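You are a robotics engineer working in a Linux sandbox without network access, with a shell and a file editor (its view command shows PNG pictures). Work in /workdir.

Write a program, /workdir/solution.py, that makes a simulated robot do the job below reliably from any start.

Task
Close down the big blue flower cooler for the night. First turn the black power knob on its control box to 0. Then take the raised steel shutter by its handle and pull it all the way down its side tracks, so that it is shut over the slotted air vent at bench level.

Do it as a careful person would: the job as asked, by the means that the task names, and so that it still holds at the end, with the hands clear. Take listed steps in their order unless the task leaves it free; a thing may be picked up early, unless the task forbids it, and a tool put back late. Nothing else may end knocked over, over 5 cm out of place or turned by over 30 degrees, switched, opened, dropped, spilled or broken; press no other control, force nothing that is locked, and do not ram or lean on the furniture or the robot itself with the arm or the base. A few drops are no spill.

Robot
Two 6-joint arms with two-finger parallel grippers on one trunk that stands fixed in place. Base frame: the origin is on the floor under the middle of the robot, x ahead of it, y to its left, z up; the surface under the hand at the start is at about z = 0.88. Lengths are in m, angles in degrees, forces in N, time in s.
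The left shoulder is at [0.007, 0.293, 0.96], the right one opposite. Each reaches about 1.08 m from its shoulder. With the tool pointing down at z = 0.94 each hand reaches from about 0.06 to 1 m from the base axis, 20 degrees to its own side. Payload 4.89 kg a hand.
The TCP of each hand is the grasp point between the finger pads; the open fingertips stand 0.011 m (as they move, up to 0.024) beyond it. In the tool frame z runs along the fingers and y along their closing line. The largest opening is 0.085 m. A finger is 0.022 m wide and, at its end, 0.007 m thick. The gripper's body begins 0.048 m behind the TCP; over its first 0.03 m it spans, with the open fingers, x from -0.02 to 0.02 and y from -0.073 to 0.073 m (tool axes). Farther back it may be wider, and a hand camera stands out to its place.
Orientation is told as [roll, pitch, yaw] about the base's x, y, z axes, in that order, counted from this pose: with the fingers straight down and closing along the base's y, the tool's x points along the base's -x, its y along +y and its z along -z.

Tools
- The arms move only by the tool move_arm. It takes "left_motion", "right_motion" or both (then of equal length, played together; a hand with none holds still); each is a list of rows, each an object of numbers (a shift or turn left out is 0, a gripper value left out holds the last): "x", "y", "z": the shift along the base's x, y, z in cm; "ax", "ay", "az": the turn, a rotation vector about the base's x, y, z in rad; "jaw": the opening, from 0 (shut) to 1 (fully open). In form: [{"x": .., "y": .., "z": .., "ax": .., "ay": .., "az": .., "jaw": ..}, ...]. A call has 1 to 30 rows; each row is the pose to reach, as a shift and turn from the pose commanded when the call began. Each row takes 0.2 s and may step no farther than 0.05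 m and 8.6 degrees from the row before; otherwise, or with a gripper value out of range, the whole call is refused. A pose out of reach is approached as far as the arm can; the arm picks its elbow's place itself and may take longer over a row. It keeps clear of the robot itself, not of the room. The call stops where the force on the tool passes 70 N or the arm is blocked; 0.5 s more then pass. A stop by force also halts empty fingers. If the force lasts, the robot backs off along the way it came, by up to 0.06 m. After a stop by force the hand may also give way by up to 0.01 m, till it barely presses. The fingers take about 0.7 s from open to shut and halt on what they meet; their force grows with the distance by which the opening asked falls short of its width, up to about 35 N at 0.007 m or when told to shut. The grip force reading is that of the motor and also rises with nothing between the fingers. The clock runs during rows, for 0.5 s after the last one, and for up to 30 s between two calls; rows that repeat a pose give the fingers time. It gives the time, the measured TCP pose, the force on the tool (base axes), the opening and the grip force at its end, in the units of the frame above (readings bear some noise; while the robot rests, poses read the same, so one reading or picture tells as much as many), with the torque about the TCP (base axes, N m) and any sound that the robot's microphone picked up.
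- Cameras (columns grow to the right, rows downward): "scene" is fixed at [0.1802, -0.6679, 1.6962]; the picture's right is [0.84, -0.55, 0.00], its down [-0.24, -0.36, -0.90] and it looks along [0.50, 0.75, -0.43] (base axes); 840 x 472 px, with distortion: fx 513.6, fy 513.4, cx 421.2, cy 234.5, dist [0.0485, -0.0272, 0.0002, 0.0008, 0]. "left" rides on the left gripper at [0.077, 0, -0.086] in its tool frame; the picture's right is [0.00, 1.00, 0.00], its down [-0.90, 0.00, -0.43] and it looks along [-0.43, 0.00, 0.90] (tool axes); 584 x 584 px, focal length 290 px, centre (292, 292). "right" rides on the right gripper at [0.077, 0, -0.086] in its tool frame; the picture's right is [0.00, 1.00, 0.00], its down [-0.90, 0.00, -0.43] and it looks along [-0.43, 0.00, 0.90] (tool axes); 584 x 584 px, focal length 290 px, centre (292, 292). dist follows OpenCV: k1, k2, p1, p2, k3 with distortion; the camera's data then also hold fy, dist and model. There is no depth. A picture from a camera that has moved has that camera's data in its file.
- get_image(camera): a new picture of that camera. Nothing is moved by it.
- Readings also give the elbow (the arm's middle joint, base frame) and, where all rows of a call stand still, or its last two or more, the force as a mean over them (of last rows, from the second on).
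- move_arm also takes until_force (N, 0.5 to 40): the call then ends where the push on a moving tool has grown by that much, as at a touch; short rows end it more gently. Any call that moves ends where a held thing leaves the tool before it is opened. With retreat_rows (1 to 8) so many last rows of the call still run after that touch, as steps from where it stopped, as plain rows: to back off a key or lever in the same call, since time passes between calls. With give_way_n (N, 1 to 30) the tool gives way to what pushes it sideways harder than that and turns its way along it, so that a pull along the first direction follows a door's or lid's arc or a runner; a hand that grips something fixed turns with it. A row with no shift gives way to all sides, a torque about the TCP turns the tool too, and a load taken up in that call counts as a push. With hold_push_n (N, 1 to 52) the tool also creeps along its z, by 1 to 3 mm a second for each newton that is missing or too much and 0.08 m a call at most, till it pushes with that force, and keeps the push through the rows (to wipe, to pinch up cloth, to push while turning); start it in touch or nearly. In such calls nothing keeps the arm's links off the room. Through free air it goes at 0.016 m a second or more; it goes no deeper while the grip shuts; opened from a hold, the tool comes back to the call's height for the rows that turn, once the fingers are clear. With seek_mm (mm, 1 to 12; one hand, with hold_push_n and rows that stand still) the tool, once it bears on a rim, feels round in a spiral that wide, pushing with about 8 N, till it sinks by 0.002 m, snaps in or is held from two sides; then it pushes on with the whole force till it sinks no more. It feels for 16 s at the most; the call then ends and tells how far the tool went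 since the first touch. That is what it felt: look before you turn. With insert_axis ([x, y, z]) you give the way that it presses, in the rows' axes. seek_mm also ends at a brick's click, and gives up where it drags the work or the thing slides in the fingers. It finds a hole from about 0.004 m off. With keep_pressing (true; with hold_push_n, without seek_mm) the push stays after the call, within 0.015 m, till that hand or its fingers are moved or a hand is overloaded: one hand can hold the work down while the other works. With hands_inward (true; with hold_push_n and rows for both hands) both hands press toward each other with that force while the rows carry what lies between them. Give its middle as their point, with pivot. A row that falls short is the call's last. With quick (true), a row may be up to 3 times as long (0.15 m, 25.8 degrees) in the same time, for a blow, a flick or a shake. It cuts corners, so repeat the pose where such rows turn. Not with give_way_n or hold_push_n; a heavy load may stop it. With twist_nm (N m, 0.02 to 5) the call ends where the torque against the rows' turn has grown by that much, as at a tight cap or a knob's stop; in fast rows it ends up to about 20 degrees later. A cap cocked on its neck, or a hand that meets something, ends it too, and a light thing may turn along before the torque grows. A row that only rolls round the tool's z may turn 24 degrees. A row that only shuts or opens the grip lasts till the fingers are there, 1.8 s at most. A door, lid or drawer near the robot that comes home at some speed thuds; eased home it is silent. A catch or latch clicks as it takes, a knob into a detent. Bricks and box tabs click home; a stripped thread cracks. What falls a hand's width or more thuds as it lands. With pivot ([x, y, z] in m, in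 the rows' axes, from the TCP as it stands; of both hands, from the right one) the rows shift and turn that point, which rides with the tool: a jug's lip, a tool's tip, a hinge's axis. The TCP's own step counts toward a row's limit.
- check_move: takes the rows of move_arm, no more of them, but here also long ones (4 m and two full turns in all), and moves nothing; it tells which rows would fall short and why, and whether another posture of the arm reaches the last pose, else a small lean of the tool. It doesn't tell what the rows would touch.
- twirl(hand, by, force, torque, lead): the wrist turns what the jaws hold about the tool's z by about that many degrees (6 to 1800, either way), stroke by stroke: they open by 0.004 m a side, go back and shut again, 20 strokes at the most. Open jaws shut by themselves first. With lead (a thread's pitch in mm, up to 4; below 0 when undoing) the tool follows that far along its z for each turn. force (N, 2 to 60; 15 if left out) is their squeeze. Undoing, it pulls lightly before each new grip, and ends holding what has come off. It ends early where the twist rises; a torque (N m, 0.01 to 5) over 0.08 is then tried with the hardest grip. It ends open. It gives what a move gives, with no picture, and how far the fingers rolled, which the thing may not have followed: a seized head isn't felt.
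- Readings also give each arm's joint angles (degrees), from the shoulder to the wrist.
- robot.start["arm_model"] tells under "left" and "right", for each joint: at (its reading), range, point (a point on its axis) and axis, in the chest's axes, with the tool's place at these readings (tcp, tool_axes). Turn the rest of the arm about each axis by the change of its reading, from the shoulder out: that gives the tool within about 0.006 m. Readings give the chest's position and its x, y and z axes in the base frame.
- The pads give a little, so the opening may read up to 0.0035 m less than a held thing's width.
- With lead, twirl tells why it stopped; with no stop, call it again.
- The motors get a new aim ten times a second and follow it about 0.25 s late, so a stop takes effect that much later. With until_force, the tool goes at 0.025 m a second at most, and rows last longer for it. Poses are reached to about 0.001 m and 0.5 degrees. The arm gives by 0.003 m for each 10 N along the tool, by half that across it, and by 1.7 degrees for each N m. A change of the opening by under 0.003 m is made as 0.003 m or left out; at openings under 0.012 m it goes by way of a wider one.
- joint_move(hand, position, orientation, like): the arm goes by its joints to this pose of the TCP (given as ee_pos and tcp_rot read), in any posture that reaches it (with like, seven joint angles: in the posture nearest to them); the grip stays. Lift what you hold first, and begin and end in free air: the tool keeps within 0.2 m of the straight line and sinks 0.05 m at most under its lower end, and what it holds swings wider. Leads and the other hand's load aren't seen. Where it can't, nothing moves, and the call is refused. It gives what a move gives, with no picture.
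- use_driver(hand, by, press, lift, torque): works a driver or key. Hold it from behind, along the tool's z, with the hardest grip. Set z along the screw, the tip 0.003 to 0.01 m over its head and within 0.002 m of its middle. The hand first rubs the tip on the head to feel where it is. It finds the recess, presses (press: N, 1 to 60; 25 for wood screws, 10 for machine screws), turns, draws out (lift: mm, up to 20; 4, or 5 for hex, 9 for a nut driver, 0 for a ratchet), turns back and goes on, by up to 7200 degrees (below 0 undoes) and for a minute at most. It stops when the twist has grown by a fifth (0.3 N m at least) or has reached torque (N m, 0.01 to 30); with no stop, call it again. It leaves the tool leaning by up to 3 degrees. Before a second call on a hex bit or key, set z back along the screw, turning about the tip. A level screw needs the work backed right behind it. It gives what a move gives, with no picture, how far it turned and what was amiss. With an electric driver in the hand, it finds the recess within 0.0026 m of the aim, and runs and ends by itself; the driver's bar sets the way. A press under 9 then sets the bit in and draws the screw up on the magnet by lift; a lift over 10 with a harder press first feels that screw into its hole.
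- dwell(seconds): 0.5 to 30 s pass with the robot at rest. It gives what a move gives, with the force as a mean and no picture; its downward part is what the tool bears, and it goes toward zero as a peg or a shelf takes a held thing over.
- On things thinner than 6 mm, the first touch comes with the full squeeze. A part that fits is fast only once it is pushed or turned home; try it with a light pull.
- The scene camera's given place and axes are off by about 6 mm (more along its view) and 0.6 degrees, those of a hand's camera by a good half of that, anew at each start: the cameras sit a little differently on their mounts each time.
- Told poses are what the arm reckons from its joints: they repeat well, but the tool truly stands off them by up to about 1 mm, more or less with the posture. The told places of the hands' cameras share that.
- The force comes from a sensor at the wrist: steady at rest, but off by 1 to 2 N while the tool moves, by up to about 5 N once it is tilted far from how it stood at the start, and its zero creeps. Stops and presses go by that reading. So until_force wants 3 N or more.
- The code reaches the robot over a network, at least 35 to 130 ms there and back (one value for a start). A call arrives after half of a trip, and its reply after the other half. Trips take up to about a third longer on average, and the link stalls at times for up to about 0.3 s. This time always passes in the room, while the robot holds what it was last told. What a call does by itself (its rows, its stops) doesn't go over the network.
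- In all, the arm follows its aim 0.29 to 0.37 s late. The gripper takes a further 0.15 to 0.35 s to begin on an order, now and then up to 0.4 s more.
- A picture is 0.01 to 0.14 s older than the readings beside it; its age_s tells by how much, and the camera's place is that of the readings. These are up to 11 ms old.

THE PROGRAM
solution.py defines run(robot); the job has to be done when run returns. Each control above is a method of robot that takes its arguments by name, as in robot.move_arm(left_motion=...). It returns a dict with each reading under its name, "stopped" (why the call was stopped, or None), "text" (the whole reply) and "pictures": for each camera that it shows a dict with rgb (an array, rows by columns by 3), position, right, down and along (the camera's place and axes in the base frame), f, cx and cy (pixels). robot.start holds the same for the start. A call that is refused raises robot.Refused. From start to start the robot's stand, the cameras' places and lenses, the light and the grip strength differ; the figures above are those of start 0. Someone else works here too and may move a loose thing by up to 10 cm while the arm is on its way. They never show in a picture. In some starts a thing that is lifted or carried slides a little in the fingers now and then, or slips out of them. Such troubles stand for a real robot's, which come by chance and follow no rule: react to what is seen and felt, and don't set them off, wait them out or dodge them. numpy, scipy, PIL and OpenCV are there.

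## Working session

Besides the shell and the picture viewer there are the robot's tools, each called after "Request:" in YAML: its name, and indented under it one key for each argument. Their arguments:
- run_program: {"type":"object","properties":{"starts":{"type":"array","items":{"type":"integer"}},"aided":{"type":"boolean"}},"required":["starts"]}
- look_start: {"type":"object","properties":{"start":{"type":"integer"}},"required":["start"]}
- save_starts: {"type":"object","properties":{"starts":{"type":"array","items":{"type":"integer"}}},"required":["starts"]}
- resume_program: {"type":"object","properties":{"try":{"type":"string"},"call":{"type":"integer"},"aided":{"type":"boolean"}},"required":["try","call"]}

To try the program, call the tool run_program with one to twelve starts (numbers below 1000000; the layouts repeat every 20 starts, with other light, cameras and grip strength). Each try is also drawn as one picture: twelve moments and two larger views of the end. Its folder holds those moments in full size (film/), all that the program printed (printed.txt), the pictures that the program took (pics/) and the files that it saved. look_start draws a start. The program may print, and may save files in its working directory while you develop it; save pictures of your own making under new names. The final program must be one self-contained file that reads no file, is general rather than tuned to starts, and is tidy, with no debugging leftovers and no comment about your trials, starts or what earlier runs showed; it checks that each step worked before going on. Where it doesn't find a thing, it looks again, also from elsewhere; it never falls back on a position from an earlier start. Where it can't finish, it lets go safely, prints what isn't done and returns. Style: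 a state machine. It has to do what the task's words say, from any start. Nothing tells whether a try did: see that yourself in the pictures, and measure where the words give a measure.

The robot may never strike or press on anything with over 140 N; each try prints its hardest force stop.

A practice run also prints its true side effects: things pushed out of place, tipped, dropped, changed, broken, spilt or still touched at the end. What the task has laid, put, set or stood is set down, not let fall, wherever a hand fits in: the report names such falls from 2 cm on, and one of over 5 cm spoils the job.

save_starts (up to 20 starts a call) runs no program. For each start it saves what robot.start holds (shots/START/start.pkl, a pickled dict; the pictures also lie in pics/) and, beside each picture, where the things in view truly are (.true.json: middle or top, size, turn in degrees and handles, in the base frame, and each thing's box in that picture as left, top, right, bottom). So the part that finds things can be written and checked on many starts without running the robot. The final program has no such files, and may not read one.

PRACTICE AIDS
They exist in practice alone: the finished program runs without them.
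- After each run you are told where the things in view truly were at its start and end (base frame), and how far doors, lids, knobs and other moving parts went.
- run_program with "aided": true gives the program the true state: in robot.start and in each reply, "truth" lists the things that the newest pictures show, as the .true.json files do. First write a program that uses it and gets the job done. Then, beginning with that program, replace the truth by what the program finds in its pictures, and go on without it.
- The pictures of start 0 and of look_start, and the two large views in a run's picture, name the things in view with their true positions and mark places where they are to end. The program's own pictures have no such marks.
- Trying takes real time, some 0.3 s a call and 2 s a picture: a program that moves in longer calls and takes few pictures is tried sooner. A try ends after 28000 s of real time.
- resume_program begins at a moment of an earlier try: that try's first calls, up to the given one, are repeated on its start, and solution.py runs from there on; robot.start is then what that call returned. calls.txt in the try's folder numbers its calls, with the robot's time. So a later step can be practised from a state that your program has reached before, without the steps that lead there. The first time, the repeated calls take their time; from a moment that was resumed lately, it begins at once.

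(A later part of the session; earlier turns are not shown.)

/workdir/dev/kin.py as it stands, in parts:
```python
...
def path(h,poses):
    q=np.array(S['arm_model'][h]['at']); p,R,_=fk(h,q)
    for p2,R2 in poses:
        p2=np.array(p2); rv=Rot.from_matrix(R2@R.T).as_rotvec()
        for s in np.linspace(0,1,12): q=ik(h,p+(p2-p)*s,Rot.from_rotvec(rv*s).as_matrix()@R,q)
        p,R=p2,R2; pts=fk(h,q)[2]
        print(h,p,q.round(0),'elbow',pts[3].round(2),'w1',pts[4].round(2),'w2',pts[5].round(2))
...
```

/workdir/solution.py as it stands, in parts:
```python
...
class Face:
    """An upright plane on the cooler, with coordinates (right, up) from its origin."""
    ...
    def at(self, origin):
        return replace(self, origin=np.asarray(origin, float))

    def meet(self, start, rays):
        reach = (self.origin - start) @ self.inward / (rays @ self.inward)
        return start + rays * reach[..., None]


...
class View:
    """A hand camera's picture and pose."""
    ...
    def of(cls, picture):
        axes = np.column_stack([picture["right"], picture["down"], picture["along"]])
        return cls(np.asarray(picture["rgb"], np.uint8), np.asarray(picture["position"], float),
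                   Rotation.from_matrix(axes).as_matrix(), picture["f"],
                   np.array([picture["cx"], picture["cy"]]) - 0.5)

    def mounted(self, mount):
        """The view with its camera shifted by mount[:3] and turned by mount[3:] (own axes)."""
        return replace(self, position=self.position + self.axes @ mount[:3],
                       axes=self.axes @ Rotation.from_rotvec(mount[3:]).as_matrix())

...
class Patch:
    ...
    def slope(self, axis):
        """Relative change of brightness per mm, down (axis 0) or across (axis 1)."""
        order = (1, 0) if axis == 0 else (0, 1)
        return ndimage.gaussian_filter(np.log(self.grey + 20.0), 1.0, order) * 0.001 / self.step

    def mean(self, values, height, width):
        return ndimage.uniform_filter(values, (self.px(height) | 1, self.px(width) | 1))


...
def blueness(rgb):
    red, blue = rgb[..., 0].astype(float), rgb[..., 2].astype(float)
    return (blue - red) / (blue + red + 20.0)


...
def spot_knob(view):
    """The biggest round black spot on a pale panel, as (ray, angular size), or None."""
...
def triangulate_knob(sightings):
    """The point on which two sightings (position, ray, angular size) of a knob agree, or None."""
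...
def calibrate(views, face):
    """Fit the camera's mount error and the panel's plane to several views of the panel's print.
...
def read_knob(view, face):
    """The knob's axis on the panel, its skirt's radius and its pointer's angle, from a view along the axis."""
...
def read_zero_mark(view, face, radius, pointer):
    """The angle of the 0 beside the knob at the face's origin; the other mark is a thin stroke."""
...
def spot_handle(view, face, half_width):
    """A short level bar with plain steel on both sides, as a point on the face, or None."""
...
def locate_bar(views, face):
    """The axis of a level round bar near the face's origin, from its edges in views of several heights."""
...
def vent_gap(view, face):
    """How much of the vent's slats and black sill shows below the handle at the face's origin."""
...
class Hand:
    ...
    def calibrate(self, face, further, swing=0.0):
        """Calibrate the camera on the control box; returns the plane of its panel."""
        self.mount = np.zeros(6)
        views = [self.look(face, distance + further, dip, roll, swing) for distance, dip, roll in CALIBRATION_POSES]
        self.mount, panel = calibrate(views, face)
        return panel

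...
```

Request:
run_program:
  starts: [1,2,3,4,5,6,7,8]

```text
start 1: the program ran to its end; ended at 136 s after 64 calls; force stops 0; side effects: none; picture: runs/005_start1/film.png
truly, at the start (base frame, m): precooler power switch middle [0.697, 0.235, 1.351], turned to 90.0 degrees (shut 0.0, open 90.0); precooler damper middle [0.729, -0.1, 1.079], slid to 0.125 (shut 0.0, open 0.125); precooler fan middle [0.725, -0.35, 1.38], turned to 49186.9 degrees (shut 0.0, open 360.0)
truly, at the end (base frame, m): precooler power switch middle [0.697, 0.235, 1.351], turned to -0.0 degrees (shut 0.0, open 90.0); precooler damper middle [0.729, -0.1, 0.954], slid to -0.0 (shut 0.0, open 0.125); precooler fan middle [0.725, -0.35, 1.38], turned to 264633.9 degrees (shut 0.0, open 360.0)
truly, parts that move: precooler power switch turns from 0 (shut) to 90 (open) degrees: 90 at the start, -0 to 90 on the way, -0 at the end; precooler damper slides from 0 (shut) to 125 (open) mm: 125 at the start, -0 to 125 on the way, -0 at the end; precooler fan turns from 0 (shut) to 360 (open) degrees: 49186.9 at the start, 49186.9 to 264634 on the way, 264634 at the end
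knob at [0.709  0.2356 1.351 ], pointer 44.8, 0 mark -41.7
stopped in row 16  [0.14, -0.66, -0.24] [4.7, 0.7, -4.1] click
pointer now -45.2
mounts [-0.0011  0.0008 -0.0012  0.0004 -0.0055  0.0072] [ 0.0007 -0.0005  0.0034  0.0012  0.0044 -0.0029] -0.11 [0.7093 0.1791 1.3471]
handle at [ 0.6948 -0.1005  1.129 ], gap 0.096
gripped [4.4, 0.1, 2.6] 0.0096
stopped in row 6 ( [3.4, 1.0, 1.5] [ 0.6863 -0.1006  1.0108] None
stopped in row 4 ( [3.4, 0.2, 0.8] [ 0.6863 -0.1006  1.0107] None
shutter pulled down by 0.123
gap 0.000
Done: the knob is at 0, the shutter is shut and the hands are clear.

start 2: the program ran to its end; ended at 135 s after 62 calls; force stops 0; side effects: none; picture: runs/005_start2/film.png
truly, at the start (base frame, m): precooler power switch middle [0.697, 0.185, 1.351], turned to 90.0 degrees (shut 0.0, open 90.0); precooler damper middle [0.729, -0.15, 1.079], slid to 0.125 (shut 0.0, open 0.125)
truly, at the end (base frame, m): precooler power switch middle [0.697, 0.185, 1.351], turned to -0.0 degrees (shut 0.0, open 90.0); precooler damper middle [0.729, -0.15, 0.954], slid to -0.0 (shut 0.0, open 0.125)
truly, parts that move: precooler power switch turns from 0 (shut) to 90 (open) degrees: 90 at the start, -0 to 90 on the way, -0 at the end; precooler damper slides from 0 (shut) to 125 (open) mm: 125 at the start, -0 to 125 on the way, -0 at the end; precooler fan turns from 0 (shut) to 360 (open) degrees: 251914 at the start, 251914 to 251914 on the way, 251914 at the end
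knob at [0.71   0.1857 1.3512], pointer 45.4, 0 mark -41.8
stopped in row 17  [-0.1, 0.49, -0.03] [6.4, -1.8, 2.3] click
pointer now -44.7
mounts [ 0.001  -0.0012 -0.0028  0.005  -0.008   0.0109] [ 0.0011 -0.0003 -0.0042 -0.0007 -0.0062 -0.001 ] -0.16 [0.7099 0.1427 1.3487]
handle at [ 0.697  -0.1505  1.128 ], gap 0.100
gripped [7.8, -0.2, 0.2] 0.0096
stopped in row 7 ( [6.4, -0.1, 0.5] [ 0.6885 -0.1508  1.0089] None
stopped in row 4 ( [6.6, -0.1, 0.3] [ 0.6886 -0.1508  1.0089] None
shutter pulled down by 0.123
gap 0.000
Done: the knob is at 0, the shutter is shut and the hands are clear.

start 3: the program ran to its end; ended at 139 s after 64 calls; force stops 0; side effects: none; picture: runs/005_start3/film.png
truly, at the start (base frame, m): precooler power switch middle [0.697, 0.135, 1.351], turned to 90.0 degrees (shut 0.0, open 90.0); precooler damper middle [0.729, -0.2, 1.079], slid to 0.125 (shut 0.0, open 0.125)
truly, at the end (base frame, m): precooler power switch middle [0.697, 0.135, 1.351], turned to -0.0 degrees (shut 0.0, open 90.0); precooler damper middle [0.729, -0.2, 0.954], slid to -0.0 (shut 0.0, open 0.125)
truly, parts that move: precooler power switch turns from 0 (shut) to 90 (open) degrees: 90 at the start, -0 to 90 on the way, -0 at the end; precooler damper slides from 0 (shut) to 125 (open) mm: 125 at the start, -0 to 125 on the way, -0 at the end; precooler fan turns from 0 (shut) to 360 (open) degrees: 272674 at the start, 272674 to 272674 on the way, 272674 at the end
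knob at [0.7103 0.1351 1.3499], pointer 44.6, 0 mark -42.1
stopped in row 16  [0.06, 0.07, -0.09] [0.4, -0.4, 0.7] click
pointer now -45.2
mounts [-0.001  -0.0006  0.0015  0.0012 -0.0029 -0.0003] [ 0.0009 -0.0008 -0.0023  0.0046 -0.002  -0.0048] -0.26 [0.7094 0.0738 1.3465]
handle at [ 0.6977 -0.2004  1.129 ], gap 0.096
gripped [0.2, -2.6, 1.3] 0.0096
stopped in row 7 ( [-0.1, -3.4, 1.4] [ 0.6891 -0.2005  1.0089] None
stopped in row 4 ( [-0.1, -3.9, 2.1] [ 0.6891 -0.2005  1.0089] None
shutter pulled down by 0.124
gap 0.000
Done: the knob is at 0, the shutter is shut and the hands are clear.

start 4: the program ran to its end; ended at 132 s after 62 calls; force stops 0; side effects: none; picture: runs/005_start4/film.png
truly, at the start (base frame, m): precooler power switch middle [0.697, 0.235, 1.351], turned to 90.0 degrees (shut 0.0, open 90.0); precooler damper middle [0.729, -0.1, 1.079], slid to 0.125 (shut 0.0, open 0.125); precooler fan middle [0.725, -0.35, 1.38], turned to 50026.9 degrees (shut 0.0, open 360.0)
truly, at the end (base frame, m): precooler power switch middle [0.697, 0.235, 1.351], turned to -0.0 degrees (shut 0.0, open 90.0); precooler damper middle [0.729, -0.1, 0.954], slid to -0.0 (shut 0.0, open 0.125); precooler fan middle [0.725, -0.35, 1.38], turned to 248433.9 degrees (shut 0.0, open 360.0)
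truly, parts that move: precooler power switch turns from 0 (shut) to 90 (open) degrees: 90 at the start, -0 to 90 on the way, -0 at the end; precooler damper slides from 0 (shut) to 125 (open) mm: 125 at the start, -0 to 125 on the way, -0 at the end; precooler fan turns from 0 (shut) to 360 (open) degrees: 50026.9 at the start, 50026.9 to 248434 on the way, 248434 at the end
knob at [0.7091 0.235  1.352 ], pointer 44.6, 0 mark -42.4
stopped in row 16  [-0.02, -0.73, 0.13] [-1.4, 2.7, -2.7] click
pointer now -45.3
mounts [-0.0005 -0.0006 -0.0066  0.007   0.0058  0.002 ] [-0.0016 -0.0007  0.0016  0.0029  0.0039  0.0038] -0.16 [0.7105 0.1804 1.3492]
handle at [ 0.6966 -0.1     1.13  ], gap 0.096
gripped [1.7, 0.3, 0.7] 0.0096
stopped in row 8 ( [1.6, 0.0, 1.4] [ 0.6876 -0.0999  1.0097] None
stopped in row 4 ( [1.4, 0.0, 1.5] [ 0.6876 -0.0999  1.0097] None
shutter pulled down by 0.125
gap 0.000
Done: the knob is at 0, the shutter is shut and the hands are clear.

start 5: the program ran to its end; ended at 139 s after 62 calls; force stops 0; side effects: none; picture: runs/005_start5/film.png
truly, at the start (base frame, m): precooler power switch middle [0.697, 0.185, 1.351], turned to 90.0 degrees (shut 0.0, open 90.0); precooler damper middle [0.729, -0.15, 1.079], slid to 0.125 (shut 0.0, open 0.125)
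truly, at the end (base frame, m): precooler power switch middle [0.697, 0.185, 1.351], turned to -0.0 degrees (shut 0.0, open 90.0); precooler damper middle [0.729, -0.15, 0.954], slid to -0.0 (shut 0.0, open 0.125)
truly, parts that move: precooler power switch turns from 0 (shut) to 90 (open) degrees: 90 at the start, -0 to 90 on the way, -0 at the end; precooler damper slides from 0 (shut) to 125 (open) mm: 125 at the start, -0 to 125 on the way, -0 at the end; precooler fan turns from 0 (shut) to 360 (open) degrees: 261514 at the start, 261514 to 261514 on the way, 261514 at the end
knob at [0.7096 0.1855 1.3499], pointer 44.8, 0 mark -42.6
stopped in row 16  [0.0, 0.1, 0.21] [0.4, -1.2, 1.0] click
pointer now -45.2
mounts [ 0.0025  0.0011 -0.0104  0.0013  0.0021 -0.0028] [ 0.0009 -0.0021 -0.      0.002  -0.0037 -0.0045] -0.23 [0.7099 0.1369 1.3497]
handle at [ 0.6973 -0.1505  1.1285], gap 0.099
gripped [1.5, -1.8, -0.5] 0.0096
stopped in row 7 ( [-0.8, -1.0, -0.3] [ 0.6891 -0.1508  1.009 ] None
stopped in row 4 ( [-0.8, -0.9, -0.2] [ 0.6891 -0.1508  1.009 ] None
shutter pulled down by 0.124
gap 0.000
Done: the knob is at 0, the shutter is shut and the hands are clear.

start 6: the program ran to its end; ended at 137 s after 62 calls; force stops 0; side effects: none; picture: runs/005_start6/film.png
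truly, at the start (base frame, m): precooler power switch middle [0.697, 0.135, 1.351], turned to 90.0 degrees (shut 0.0, open 90.0); precooler damper middle [0.729, -0.2, 1.079], slid to 0.125 (shut 0.0, open 0.125)
truly, at the end (base frame, m): precooler power switch middle [0.697, 0.135, 1.351], turned to -0.0 degrees (shut 0.0, open 90.0); precooler damper middle [0.729, -0.2, 0.954], slid to -0.0 (shut 0.0, open 0.125)
truly, parts that move: precooler power switch turns from 0 (shut) to 90 (open) degrees: 90 at the start, -0 to 90 on the way, -0 at the end; precooler damper slides from 0 (shut) to 125 (open) mm: 125 at the start, -0 to 125 on the way, -0 at the end; precooler fan turns from 0 (shut) to 360 (open) degrees: 260434 at the start, 260434 to 260434 on the way, 260434 at the end
knob at [0.7101 0.1355 1.3503], pointer 44.7, 0 mark -42.3
stopped in row 16  [0.11, -0.38, 0.16] [0.6, -1.1, -1.2] click
pointer now -45.1
mounts [-0.0015 -0.0017  0.0083 -0.0041 -0.0019  0.0041] [ 0.0037 -0.0008  0.0064 -0.0077  0.008  -0.0038] -0.25 [0.7099 0.0703 1.3444]
handle at [ 0.6996 -0.2015  1.1275], gap 0.096
gripped [2.8, -3.0, 6.7] 0.0096
stopped in row 6 ( [0.1, -3.4, 5.5] [ 0.6909 -0.2017  1.0079] None
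stopped in row 4 ( [0.4, -3.0, 5.1] [ 0.6909 -0.2017  1.0079] None
shutter pulled down by 0.124
gap 0.000
Done: the knob is at 0, the shutter is shut and the hands are clear.

start 7: the program ran to its end; ended at 137 s after 64 calls; force stops 0; side effects: none; picture: runs/005_start7/film.png
truly, at the start (base frame, m): precooler power switch middle [0.697, 0.235, 1.351], turned to 90.0 degrees (shut 0.0, open 90.0); precooler damper middle [0.729, -0.1, 1.079], slid to 0.125 (shut 0.0, open 0.125); precooler fan middle [0.725, -0.35, 1.38], turned to 49306.9 degrees (shut 0.0, open 360.0)
truly, at the end (base frame, m): precooler power switch middle [0.697, 0.235, 1.351], turned to -0.0 degrees (shut 0.0, open 90.0); precooler damper middle [0.729, -0.1, 0.954], slid to -0.0 (shut 0.0, open 0.125); precooler fan middle [0.725, -0.35, 1.38], turned to 265953.9 degrees (shut 0.0, open 360.0)
truly, parts that move: precooler power switch turns from 0 (shut) to 90 (open) degrees: 90 at the start, -0 to 90 on the way, -0 at the end; precooler damper slides from 0 (shut) to 125 (open) mm: 125 at the start, -0 to 125 on the way, -0 at the end; precooler fan turns from 0 (shut) to 360 (open) degrees: 49306.9 at the start, 49306.9 to 265954 on the way, 265954 at the end
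knob at [0.7095 0.2338 1.3502], pointer 44.7, 0 mark -42.5
stopped in row 16  [0.26, -0.16, -0.06] [-1.4, 0.5, -1.1] click
pointer now -45.4
mounts [-0.001   0.0017  0.0002 -0.0014  0.0012 -0.0039] [-0.0012 -0.0004 -0.0011  0.0042 -0.0032 -0.0023] -0.19 [0.7096 0.1852 1.3485]
handle at [ 0.6964 -0.0985  1.1295], gap 0.097
gripped [1.2, -2.2, 0.8] 0.0096
stopped in row 7 ( [1.3, -2.7, 0.2] [ 0.6873 -0.0988  1.0094] None
stopped in row 4 ( [1.4, -2.5, 0.4] [ 0.6874 -0.0988  1.0094] None
shutter pulled down by 0.124
gap 0.000
Done: the knob is at 0, the shutter is shut and the hands are clear.

start 8: the program ran to its end; ended at 143 s after 64 calls; force stops 0; side effects: none; picture: runs/005_start8/film.png
truly, at the start (base frame, m): precooler power switch middle [0.697, 0.185, 1.351], turned to 90.0 degrees (shut 0.0, open 90.0); precooler damper middle [0.729, -0.15, 1.079], slid to 0.125 (shut 0.0, open 0.125)
truly, at the end (base frame, m): precooler power switch middle [0.697, 0.185, 1.351], turned to -0.0 degrees (shut 0.0, open 90.0); precooler damper middle [0.729, -0.15, 0.954], slid to -0.0 (shut 0.0, open 0.125)
truly, parts that move: precooler power switch turns from 0 (shut) to 90 (open) degrees: 90 at the start, -0 to 90 on the way, -0 at the end; precooler damper slides from 0 (shut) to 125 (open) mm: 125 at the start, -0 to 125 on the way, -0 at the end; precooler fan turns from 0 (shut) to 360 (open) degrees: 276754 at the start, 276754 to 276754 on the way, 276754 at the end
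knob at [0.7093 0.1855 1.3503], pointer 45.1, 0 mark -42.0
stopped in row 17  [0.18, -0.94, -0.2] [-0.7, 3.5, -3.7] click
pointer now -45.0
mounts [ 0.0009  0.0047 -0.0007  0.0003 -0.0009 -0.0035] [-0.0049 -0.0013 -0.0028 -0.0009 -0.0004  0.001 ] -0.08 [0.7098 0.1254 1.3422]
handle at [ 0.6964 -0.1505  1.1285], gap 0.097
gripped [-0.8, -0.1, 0.8] 0.0096
stopped in row 7 ( [-1.3, -0.6, 0.1] [ 0.6877 -0.1499  1.0091] None
stopped in row 4 ( [-1.0, -1.0, 0.0] [ 0.6877 -0.1499  1.0091] None
shutter pulled down by 0.124
gap 0.000
Done: the knob is at 0, the shutter is shut and the hands are clear.
```

```bash
cd /workdir; cat > dev/margins.py <<'E'
import sys; sys.path.insert(0,'/workdir')
import json, glob, re, numpy as np, cv2
import solution as S
from solution import *
LOC={}
def prof(fr,ev,arg):
    if ev=='return' and fr.f_code.co_filename.endswith('solution.py'): LOC[fr.f_code.co_name]=dict(fr.f_locals)
rng=np.random.default_rng(int(sys.argv[2]) if len(sys.argv)>2 else 0); AUG=len(sys.argv)>2
def aug():
    if not AUG: return lambda a:a
    g=rng.choice([.6,.8,1.25,1.4])*np.exp(rng.uniform(-.07,.07)*np.array([1,0,-1])+rng.uniform(-.03,.03,3)); b=rng.uniform(.3,1.1); n=rng.uniform(1,5)
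    print('  aug',g.round(2),round(b,1),round(n,1))
    return lambda a:np.clip(cv2.GaussianBlur(a*g,(0,0),b)+rng.normal(0,n,a.shape),0,255).astype('u1')
def load(d,h):
    f=aug(); out=[]
    for n in sorted(glob.glob(f'{d}/pics/*_{h}.json'))[1:]:
        p=json.load(open(n)); p['rgb']=f(cv2.imread(n[:-4]+'png')[:,:,::-1].copy()); out.append(View.of(p))
    return out
for d in sorted(glob.glob(sys.argv[1])):
    st=int(d.split('start')[1]); ky=json.load(open(f'shots/{st%20}/pics/000_scene.true.json'))['things'][0]['pivot'][1]
    K=np.array([.71,ky,1.351]); H=np.array([.696,ky-.335,1.13]); print(d)
    Lv=load(d,'left'); Rv=load(d,'right')
    sys.setprofile(prof)
    try:
        nl=sum(v.position[0]<.44 for v in Lv); si=[]; o='  spot'
        for v in Lv[:nl]:
            s=spot_knob(v)
            if s: si.append((v.position,*s)); l=LOC['spot_knob']; r=ndimage.distance_transform_edt(~l['best']); r=(r>2)&(r<7); o+=' b%.2f/%.2f'%(np.median(blueness(l['rgb'][r])),np.mean(l['dark'][r]<.4))
            else: o+=' None'
        r=triangulate_knob(si); o+=' rough %s'%(None if r is None else ((r-K)*1e3).round(0)); r=K-[.01,0,0] if r is None else r
        m,p=calibrate(Lv[nl:nl+4],Face(r)); o+=' n%s r%.2f'%([len(x[1]) for x in LOC['calibrate']['matches']],np.median(abs(LOC['calibrate']['fit'].fun)))
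        f=p.at(p.meet(K,p.inward))
        for v in (Lv[-2],Lv[-1]):
            k=read_knob(v.mounted(m),f); l=LOC['read_knob']; o+=' | %s q%.2f c%.1f cor%.1f a%.1f'%(((k[0]-K)*1e3).round(1),l['quality'],l['around'].max()/np.median(l['around']),l['correction'],k[2])
            if v is Lv[-2]: o+=' z%.1f'%read_zero_mark(v.mounted(m),f.at(k[0]),*k[1:]); o+=' ink%.2f'%LOC['read_zero_mark']['ink'].max()
        print(o); o='  '
    except Setback as e: print(o,'SETBACK',e); o='  '
    try:
        m,p=calibrate(Rv[:4],Face(K-[0,.09,0])); o+='n%s r%.2f'%([len(x[1]) for x in LOC['calibrate']['matches']],np.median(abs(LOC['calibrate']['fit'].fun)))
        Rv=[v.mounted(m) for v in Rv]; a=p.at([.71,-.15,1.08])
        r=spot_handle(Rv[4],a,.16); l=LOC['spot_handle']; sc=l['score'].copy(); top=sc.max(); sc[max(l['row']-25,0):l['row']+25,max(l['column']-70,0):l['column']+70]=0
        o+=' h%s s%.3f 2nd%.3f blue%.2f'%(None if r is None else ((r-H)*1e3).round(0),top,sc.max(),np.median(blueness(l['patch'].rgb[l['row']-7:l['row']+7,150:-150])))
        r=H+[.014,0,-.003] if r is None else r
        b=locate_bar(Rv[5:8],a.at(r)); l=LOC['locate_bar']; o+=' bar%s ag%.3f r%.4f'%(((b-H)*1e3).round(1),l['agreement'].max()**(1/6),l['radius'][l['best']])
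        for v,h in ((Rv[-2],H),(Rv[-1],H-[0,0,.125])):
            g=vent_gap(v,a.at(h)); l=LOC['vent_gap']; pt=l['patch']; sl=np.abs(pt.mean(pt.slope(1),.005,0)).mean(1)
            o+=' | gap%.3f sl%.3f dark%.2f'%(g,np.sort(sl)[-8],np.sort(l['brightness'])[8]/np.median(l['brightness']))
        print(o)
    except Setback as e: print(o,'SETBACK',e)
    sys.setprofile(None)
E
python3 dev/margins.py 'runs/005*' > dev/m0.txt & python3 dev/margins.py 'runs/005*' 1 > dev/m1.txt; wait; cat dev/m0.txt dev/m1.txt
```

```text
runs/005_start1
  spot b-0.07/1.00 b-0.07/0.94 rough [-3.  5. -3.] n[123, 103, 153] r0.15 | [-1.   0.6  0. ] q0.70 c4.9 cor0.9 a44.9 z-41.7 ink0.60 | [-1.   0.3  0. ] q0.73 c7.8 cor-1.2 a-45.2
  n[153, 89, 128] r0.15 h[14. -0. -5.] s0.123 2nd0.000 blue0.00 bar[-1.1 -0.  -1. ] ag0.079 r0.0040 | gap0.096 sl0.097 dark0.18 | gap0.000 sl0.004 dark0.88
runs/005_start2
  spot b-0.04/0.92 b-0.04/0.94 rough [-6.  3.  2.] n[85, 119, 134] r0.13 | [-0.   0.6  0. ] q0.72 c5.1 cor-2.6 a45.4 z-41.7 ink0.91 | [-0.   0.9  0. ] q0.71 c8.1 cor-2.7 a-44.7
  n[139, 86, 104] r0.18 h[14. -0. -4.] s0.128 2nd0.020 blue0.00 bar[ 1.  -0.5 -2. ] ag0.080 r0.0040 | gap0.098 sl0.096 dark0.16 | gap0.000 sl0.004 dark0.89
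runs/005_start3
  spot b-0.06/0.94 b-0.06/0.91 rough [-6.  4.  0.] n[112, 102, 146] r0.13 | [ 0.3  0.3 -1.2] q0.71 c6.4 cor-1.4 a44.6 z-41.5 ink0.69 | [ 0.3 -0.3 -1.2] q0.71 c7.7 cor-1.2 a-45.2
  n[151, 61, 113] r0.26 h[14. -0. -5.] s0.116 2nd0.000 blue0.02 bar[ 1.8 -0.5 -1. ] ag0.079 r0.0040 | gap0.095 sl0.085 dark0.19 | gap0.000 sl0.003 dark0.91
runs/005_start4
  spot b-0.05/0.97 b-0.05/0.90 rough [2. 0. 2.] n[83, 100, 94] r0.12 | [-0.9  0.   0.9] q0.72 c4.9 cor0.6 a44.6 z-42.1 ink0.91 | [-0.9  0.   0.9] q0.70 c6.9 cor-1.2 a-45.2
  n[137, 76, 116] r0.14 h[14.  0. -6.] s0.111 2nd0.000 blue0.03 bar[ 1.4  0.5 -0.5] ag0.078 r0.0040 | gap0.096 sl0.095 dark0.20 | gap0.000 sl0.003 dark0.92
runs/005_start5
  spot b-0.02/0.93 b-0.02/0.94 rough [ 1. -0. -3.] n[107, 118, 133] r0.11 | [-0.4  0.6 -1.2] q0.72 c5.5 cor0.8 a44.8 z-42.3 ink0.79 | [-0.4  0.9 -1.2] q0.73 c7.4 cor-3.2 a-45.2
  n[140, 113, 116] r0.13 h[14. -0. -3.] s0.151 2nd0.000 blue-0.01 bar[-0.5 -0.5 -1. ] ag0.077 r0.0040 | gap0.099 sl0.098 dark0.18 | gap0.000 sl0.004 dark0.92
runs/005_start6
  spot b-0.08/0.92 b-0.08/0.92 rough [-16.   4.  -0.] n[100, 114, 147] r0.13 | [ 0.1  0.6 -0.9] q0.71 c6.1 cor-1.2 a44.8 z-41.8 ink0.87 | [ 0.1  0.3 -0.6] q0.71 c7.2 cor-1.1 a-45.1
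  n[147, 66, 116] r0.18 h[14. -2. -3.] s0.106 2nd0.000 blue0.02 bar[ 3.6 -2.  -2.5] ag0.076 r0.0040 | gap0.095 sl0.086 dark0.21 | gap0.000 sl0.004 dark0.89
runs/005_start7
  spot b-0.10/1.00 b-0.09/0.91 rough [-0.  3. -6.] n[122, 88, 150] r0.16 | [-0.5 -0.9 -0.6] q0.71 c4.7 cor-1.3 a44.7 z-42.4 ink0.54 | [-0.5 -0.6 -0.3] q0.69 c7.8 cor0.7 a-45.3
  n[135, 97, 126] r0.13 h[14.  1. -7.] s0.137 2nd0.000 blue0.02 bar[ 0.4  1.5 -0.5] ag0.074 r0.0040 | gap0.097 sl0.097 dark0.19 | gap0.000 sl0.004 dark0.89
runs/005_start8
  spot b-0.09/0.96 b-0.09/0.94 rough [-5.  1. -8.] n[113, 124, 150] r0.15 | [-0.7  0.6 -0.6] q0.69 c5.3 cor-2.9 a45.1 z-42.1 ink0.75 | [-0.7  0.6 -1.2] q0.73 c7.5 cor1.0 a-45.0
  n[145, 69, 83] r0.16 h[14. -0. -6.] s0.114 2nd0.000 blue0.00 bar[ 0.5 -0.5 -1.5] ag0.076 r0.0040 | gap0.097 sl0.097 dark0.19 | gap0.000 sl0.004 dark0.91
runs/005_start1
  aug [0.83 0.82 0.74] 0.6 4.3
  aug [1.27 1.23 1.21] 0.5 2.3
  spot b-0.12/0.95 b-0.12/0.93 rough [-5.  6. -4.] n[101, 70, 150] r0.20 | [-1.1  0.6  0. ] q0.70 c4.7 cor1.0 a45.0 z-41.9 ink0.53 | [-1.1  0.3  0. ] q0.73 c7.0 cor-1.1 a-45.1
  n[149, 79, 124] r0.15 h[14. -1. -5.] s0.100 2nd0.000 blue-0.02 bar[-1.1 -0.5 -1. ] ag0.077 r0.0040 | gap0.096 sl0.104 dark0.19 | gap0.000 sl0.004 dark0.88
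runs/005_start2
  aug [1.33 1.42 1.54] 0.3 1.7
  aug [1.32 1.26 1.18] 0.4 3.4
  spot b0.03/0.95 b0.03/0.94 rough [-6.  3.  2.] n[75, 111, 117] r0.14 | [-0.1  0.6  0. ] q0.73 c5.7 cor-2.6 a45.4 z-41.6 ink0.92 | [-0.1  0.9  0. ] q0.71 c9.1 cor-2.7 a-44.7
  n[134, 89, 122] r0.18 h[14.  0. -3.] s0.097 2nd0.010 blue-0.05 bar[ 1. -0. -2.] ag0.080 r0.0040 | gap0.098 sl0.104 dark0.16 | gap0.000 sl0.005 dark0.90
runs/005_start3
  aug [0.77 0.8  0.82] 0.4 1.7
  aug [0.59 0.6  0.63] 0.4 3.9
  spot b-0.03/0.95 b-0.03/0.92 rough [-6.  4.  0.] n[136, 109, 161] r0.14 | [ 0.3  0.3 -1.2] q0.71 c6.0 cor-1.4 a44.6 z-41.5 ink0.68 | [ 0.3 -0.3 -1.2] q0.71 c7.0 cor-1.1 a-45.1
  n[141, 52, 105] r0.29 h[14. -1. -4.] s0.099 2nd0.000 blue0.04 bar[ 1.8 -0.9 -1. ] ag0.076 r0.0040 | gap0.095 sl0.073 dark0.19 | gap0.000 sl0.005 dark0.89
runs/005_start4
  aug [0.63 0.62 0.57] 1.0 1.2
  aug [0.61 0.6  0.6 ] 0.7 1.4
  spot b-0.09/0.99 b-0.09/0.93 rough [1. 0. 2.] n[129, 97, 163] r0.12 | [-1.  -0.   0.6] q0.71 c4.1 cor1.2 a45.2 z-41.4 ink0.65 | [-1.  -0.   0.6] q0.70 c5.5 cor-2.6 a-44.6
  n[126, 52, 99] r0.16 h[14.  0. -6.] s0.092 2nd0.000 blue0.03 bar[0.9 0.5 0. ] ag0.075 r0.0040 | gap0.093 sl0.079 dark0.20 | gap0.000 sl0.003 dark0.92
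runs/005_start5
  aug [1.34 1.43 1.44] 0.7 3.4
  aug [0.59 0.59 0.61] 0.4 4.1
  spot b0.01/0.97 b0.01/0.94 rough [ 4. -0. -3.] n[127, 126, 154] r0.12 | [-0.3  0.6 -1.2] q0.73 c5.9 cor0.9 a44.9 z-42.2 ink0.65 | [-0.3  1.2 -0.9] q0.73 c8.2 cor-3.1 a-45.1
  n[132, 108, 110] r0.14 h[14. -0. -4.] s0.132 2nd0.000 blue0.01 bar[-0.5 -0.5 -1. ] ag0.074 r0.0040 | gap0.099 sl0.083 dark0.19 | gap0.000 sl0.006 dark0.92
runs/005_start6
  aug [0.77 0.8  0.79] 0.6 4.5
  aug [0.62 0.59 0.57] 1.0 2.8
  spot b-0.07/0.92 b-0.07/0.92 rough [-16.   4.  -0.] n[114, 115, 134] r0.14 | [ 0.1  0.3 -0.6] q0.73 c5.3 cor-1.3 a44.7 z-42.8 ink0.79 | [ 0.1  0.6 -0.3] q0.69 c6.2 cor-1.0 a-45.0
  n[84, 28, 67] r0.23 h[14. -2. -3.] s0.082 2nd0.000 blue-0.02 bar[ 2.9 -2.5 -1.5] ag0.068 r0.0040 SETBACK the vent is not in view
runs/005_start7
  aug [0.63 0.62 0.58] 1.0 2.5
  aug [1.44 1.39 1.42] 0.8 3.6
  spot b-0.13/0.95 b-0.12/0.93 rough [-5.  3. -5.] n[85, 64, 78] r0.22 | [-0.5 -0.6 -0.9] q0.69 c4.0 cor-1.4 a44.6 z-41.3 ink0.40 | [-0.5 -0.3  0. ] q0.68 c6.1 cor0.5 a-45.5
  n[147, 37, 83] r0.13 h[14.  1. -7.] s0.095 2nd0.000 blue0.01 bar[ 1.5  1.5 -1.5] ag0.069 r0.0040 | gap0.097 sl0.102 dark0.20 | gap0.000 sl0.004 dark0.88
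runs/005_start8
  aug [1.27 1.26 1.23] 1.0 1.1
  aug [1.45 1.4  1.35] 1.0 1.3
  spot b-0.11/0.99 b-0.10/0.93 rough [-1.  2. -9.] n[114, 75, 152] r0.15 | [-0.8  1.2 -1.5] q0.68 c5.3 cor-0.9 a45.1 z-39.7 ink0.55 | [-0.8  0.6 -1.2] q0.73 c7.8 cor1.0 a-45.0
  n[32, 20, 47] r0.19 h[14.  0. -5.] s0.080 2nd0.000 blue-0.03 bar[ 0.  -0.1 -1. ] ag0.075 r0.0040 | gap0.094 sl0.096 dark0.20 | gap0.000 sl0.003 dark0.92
```

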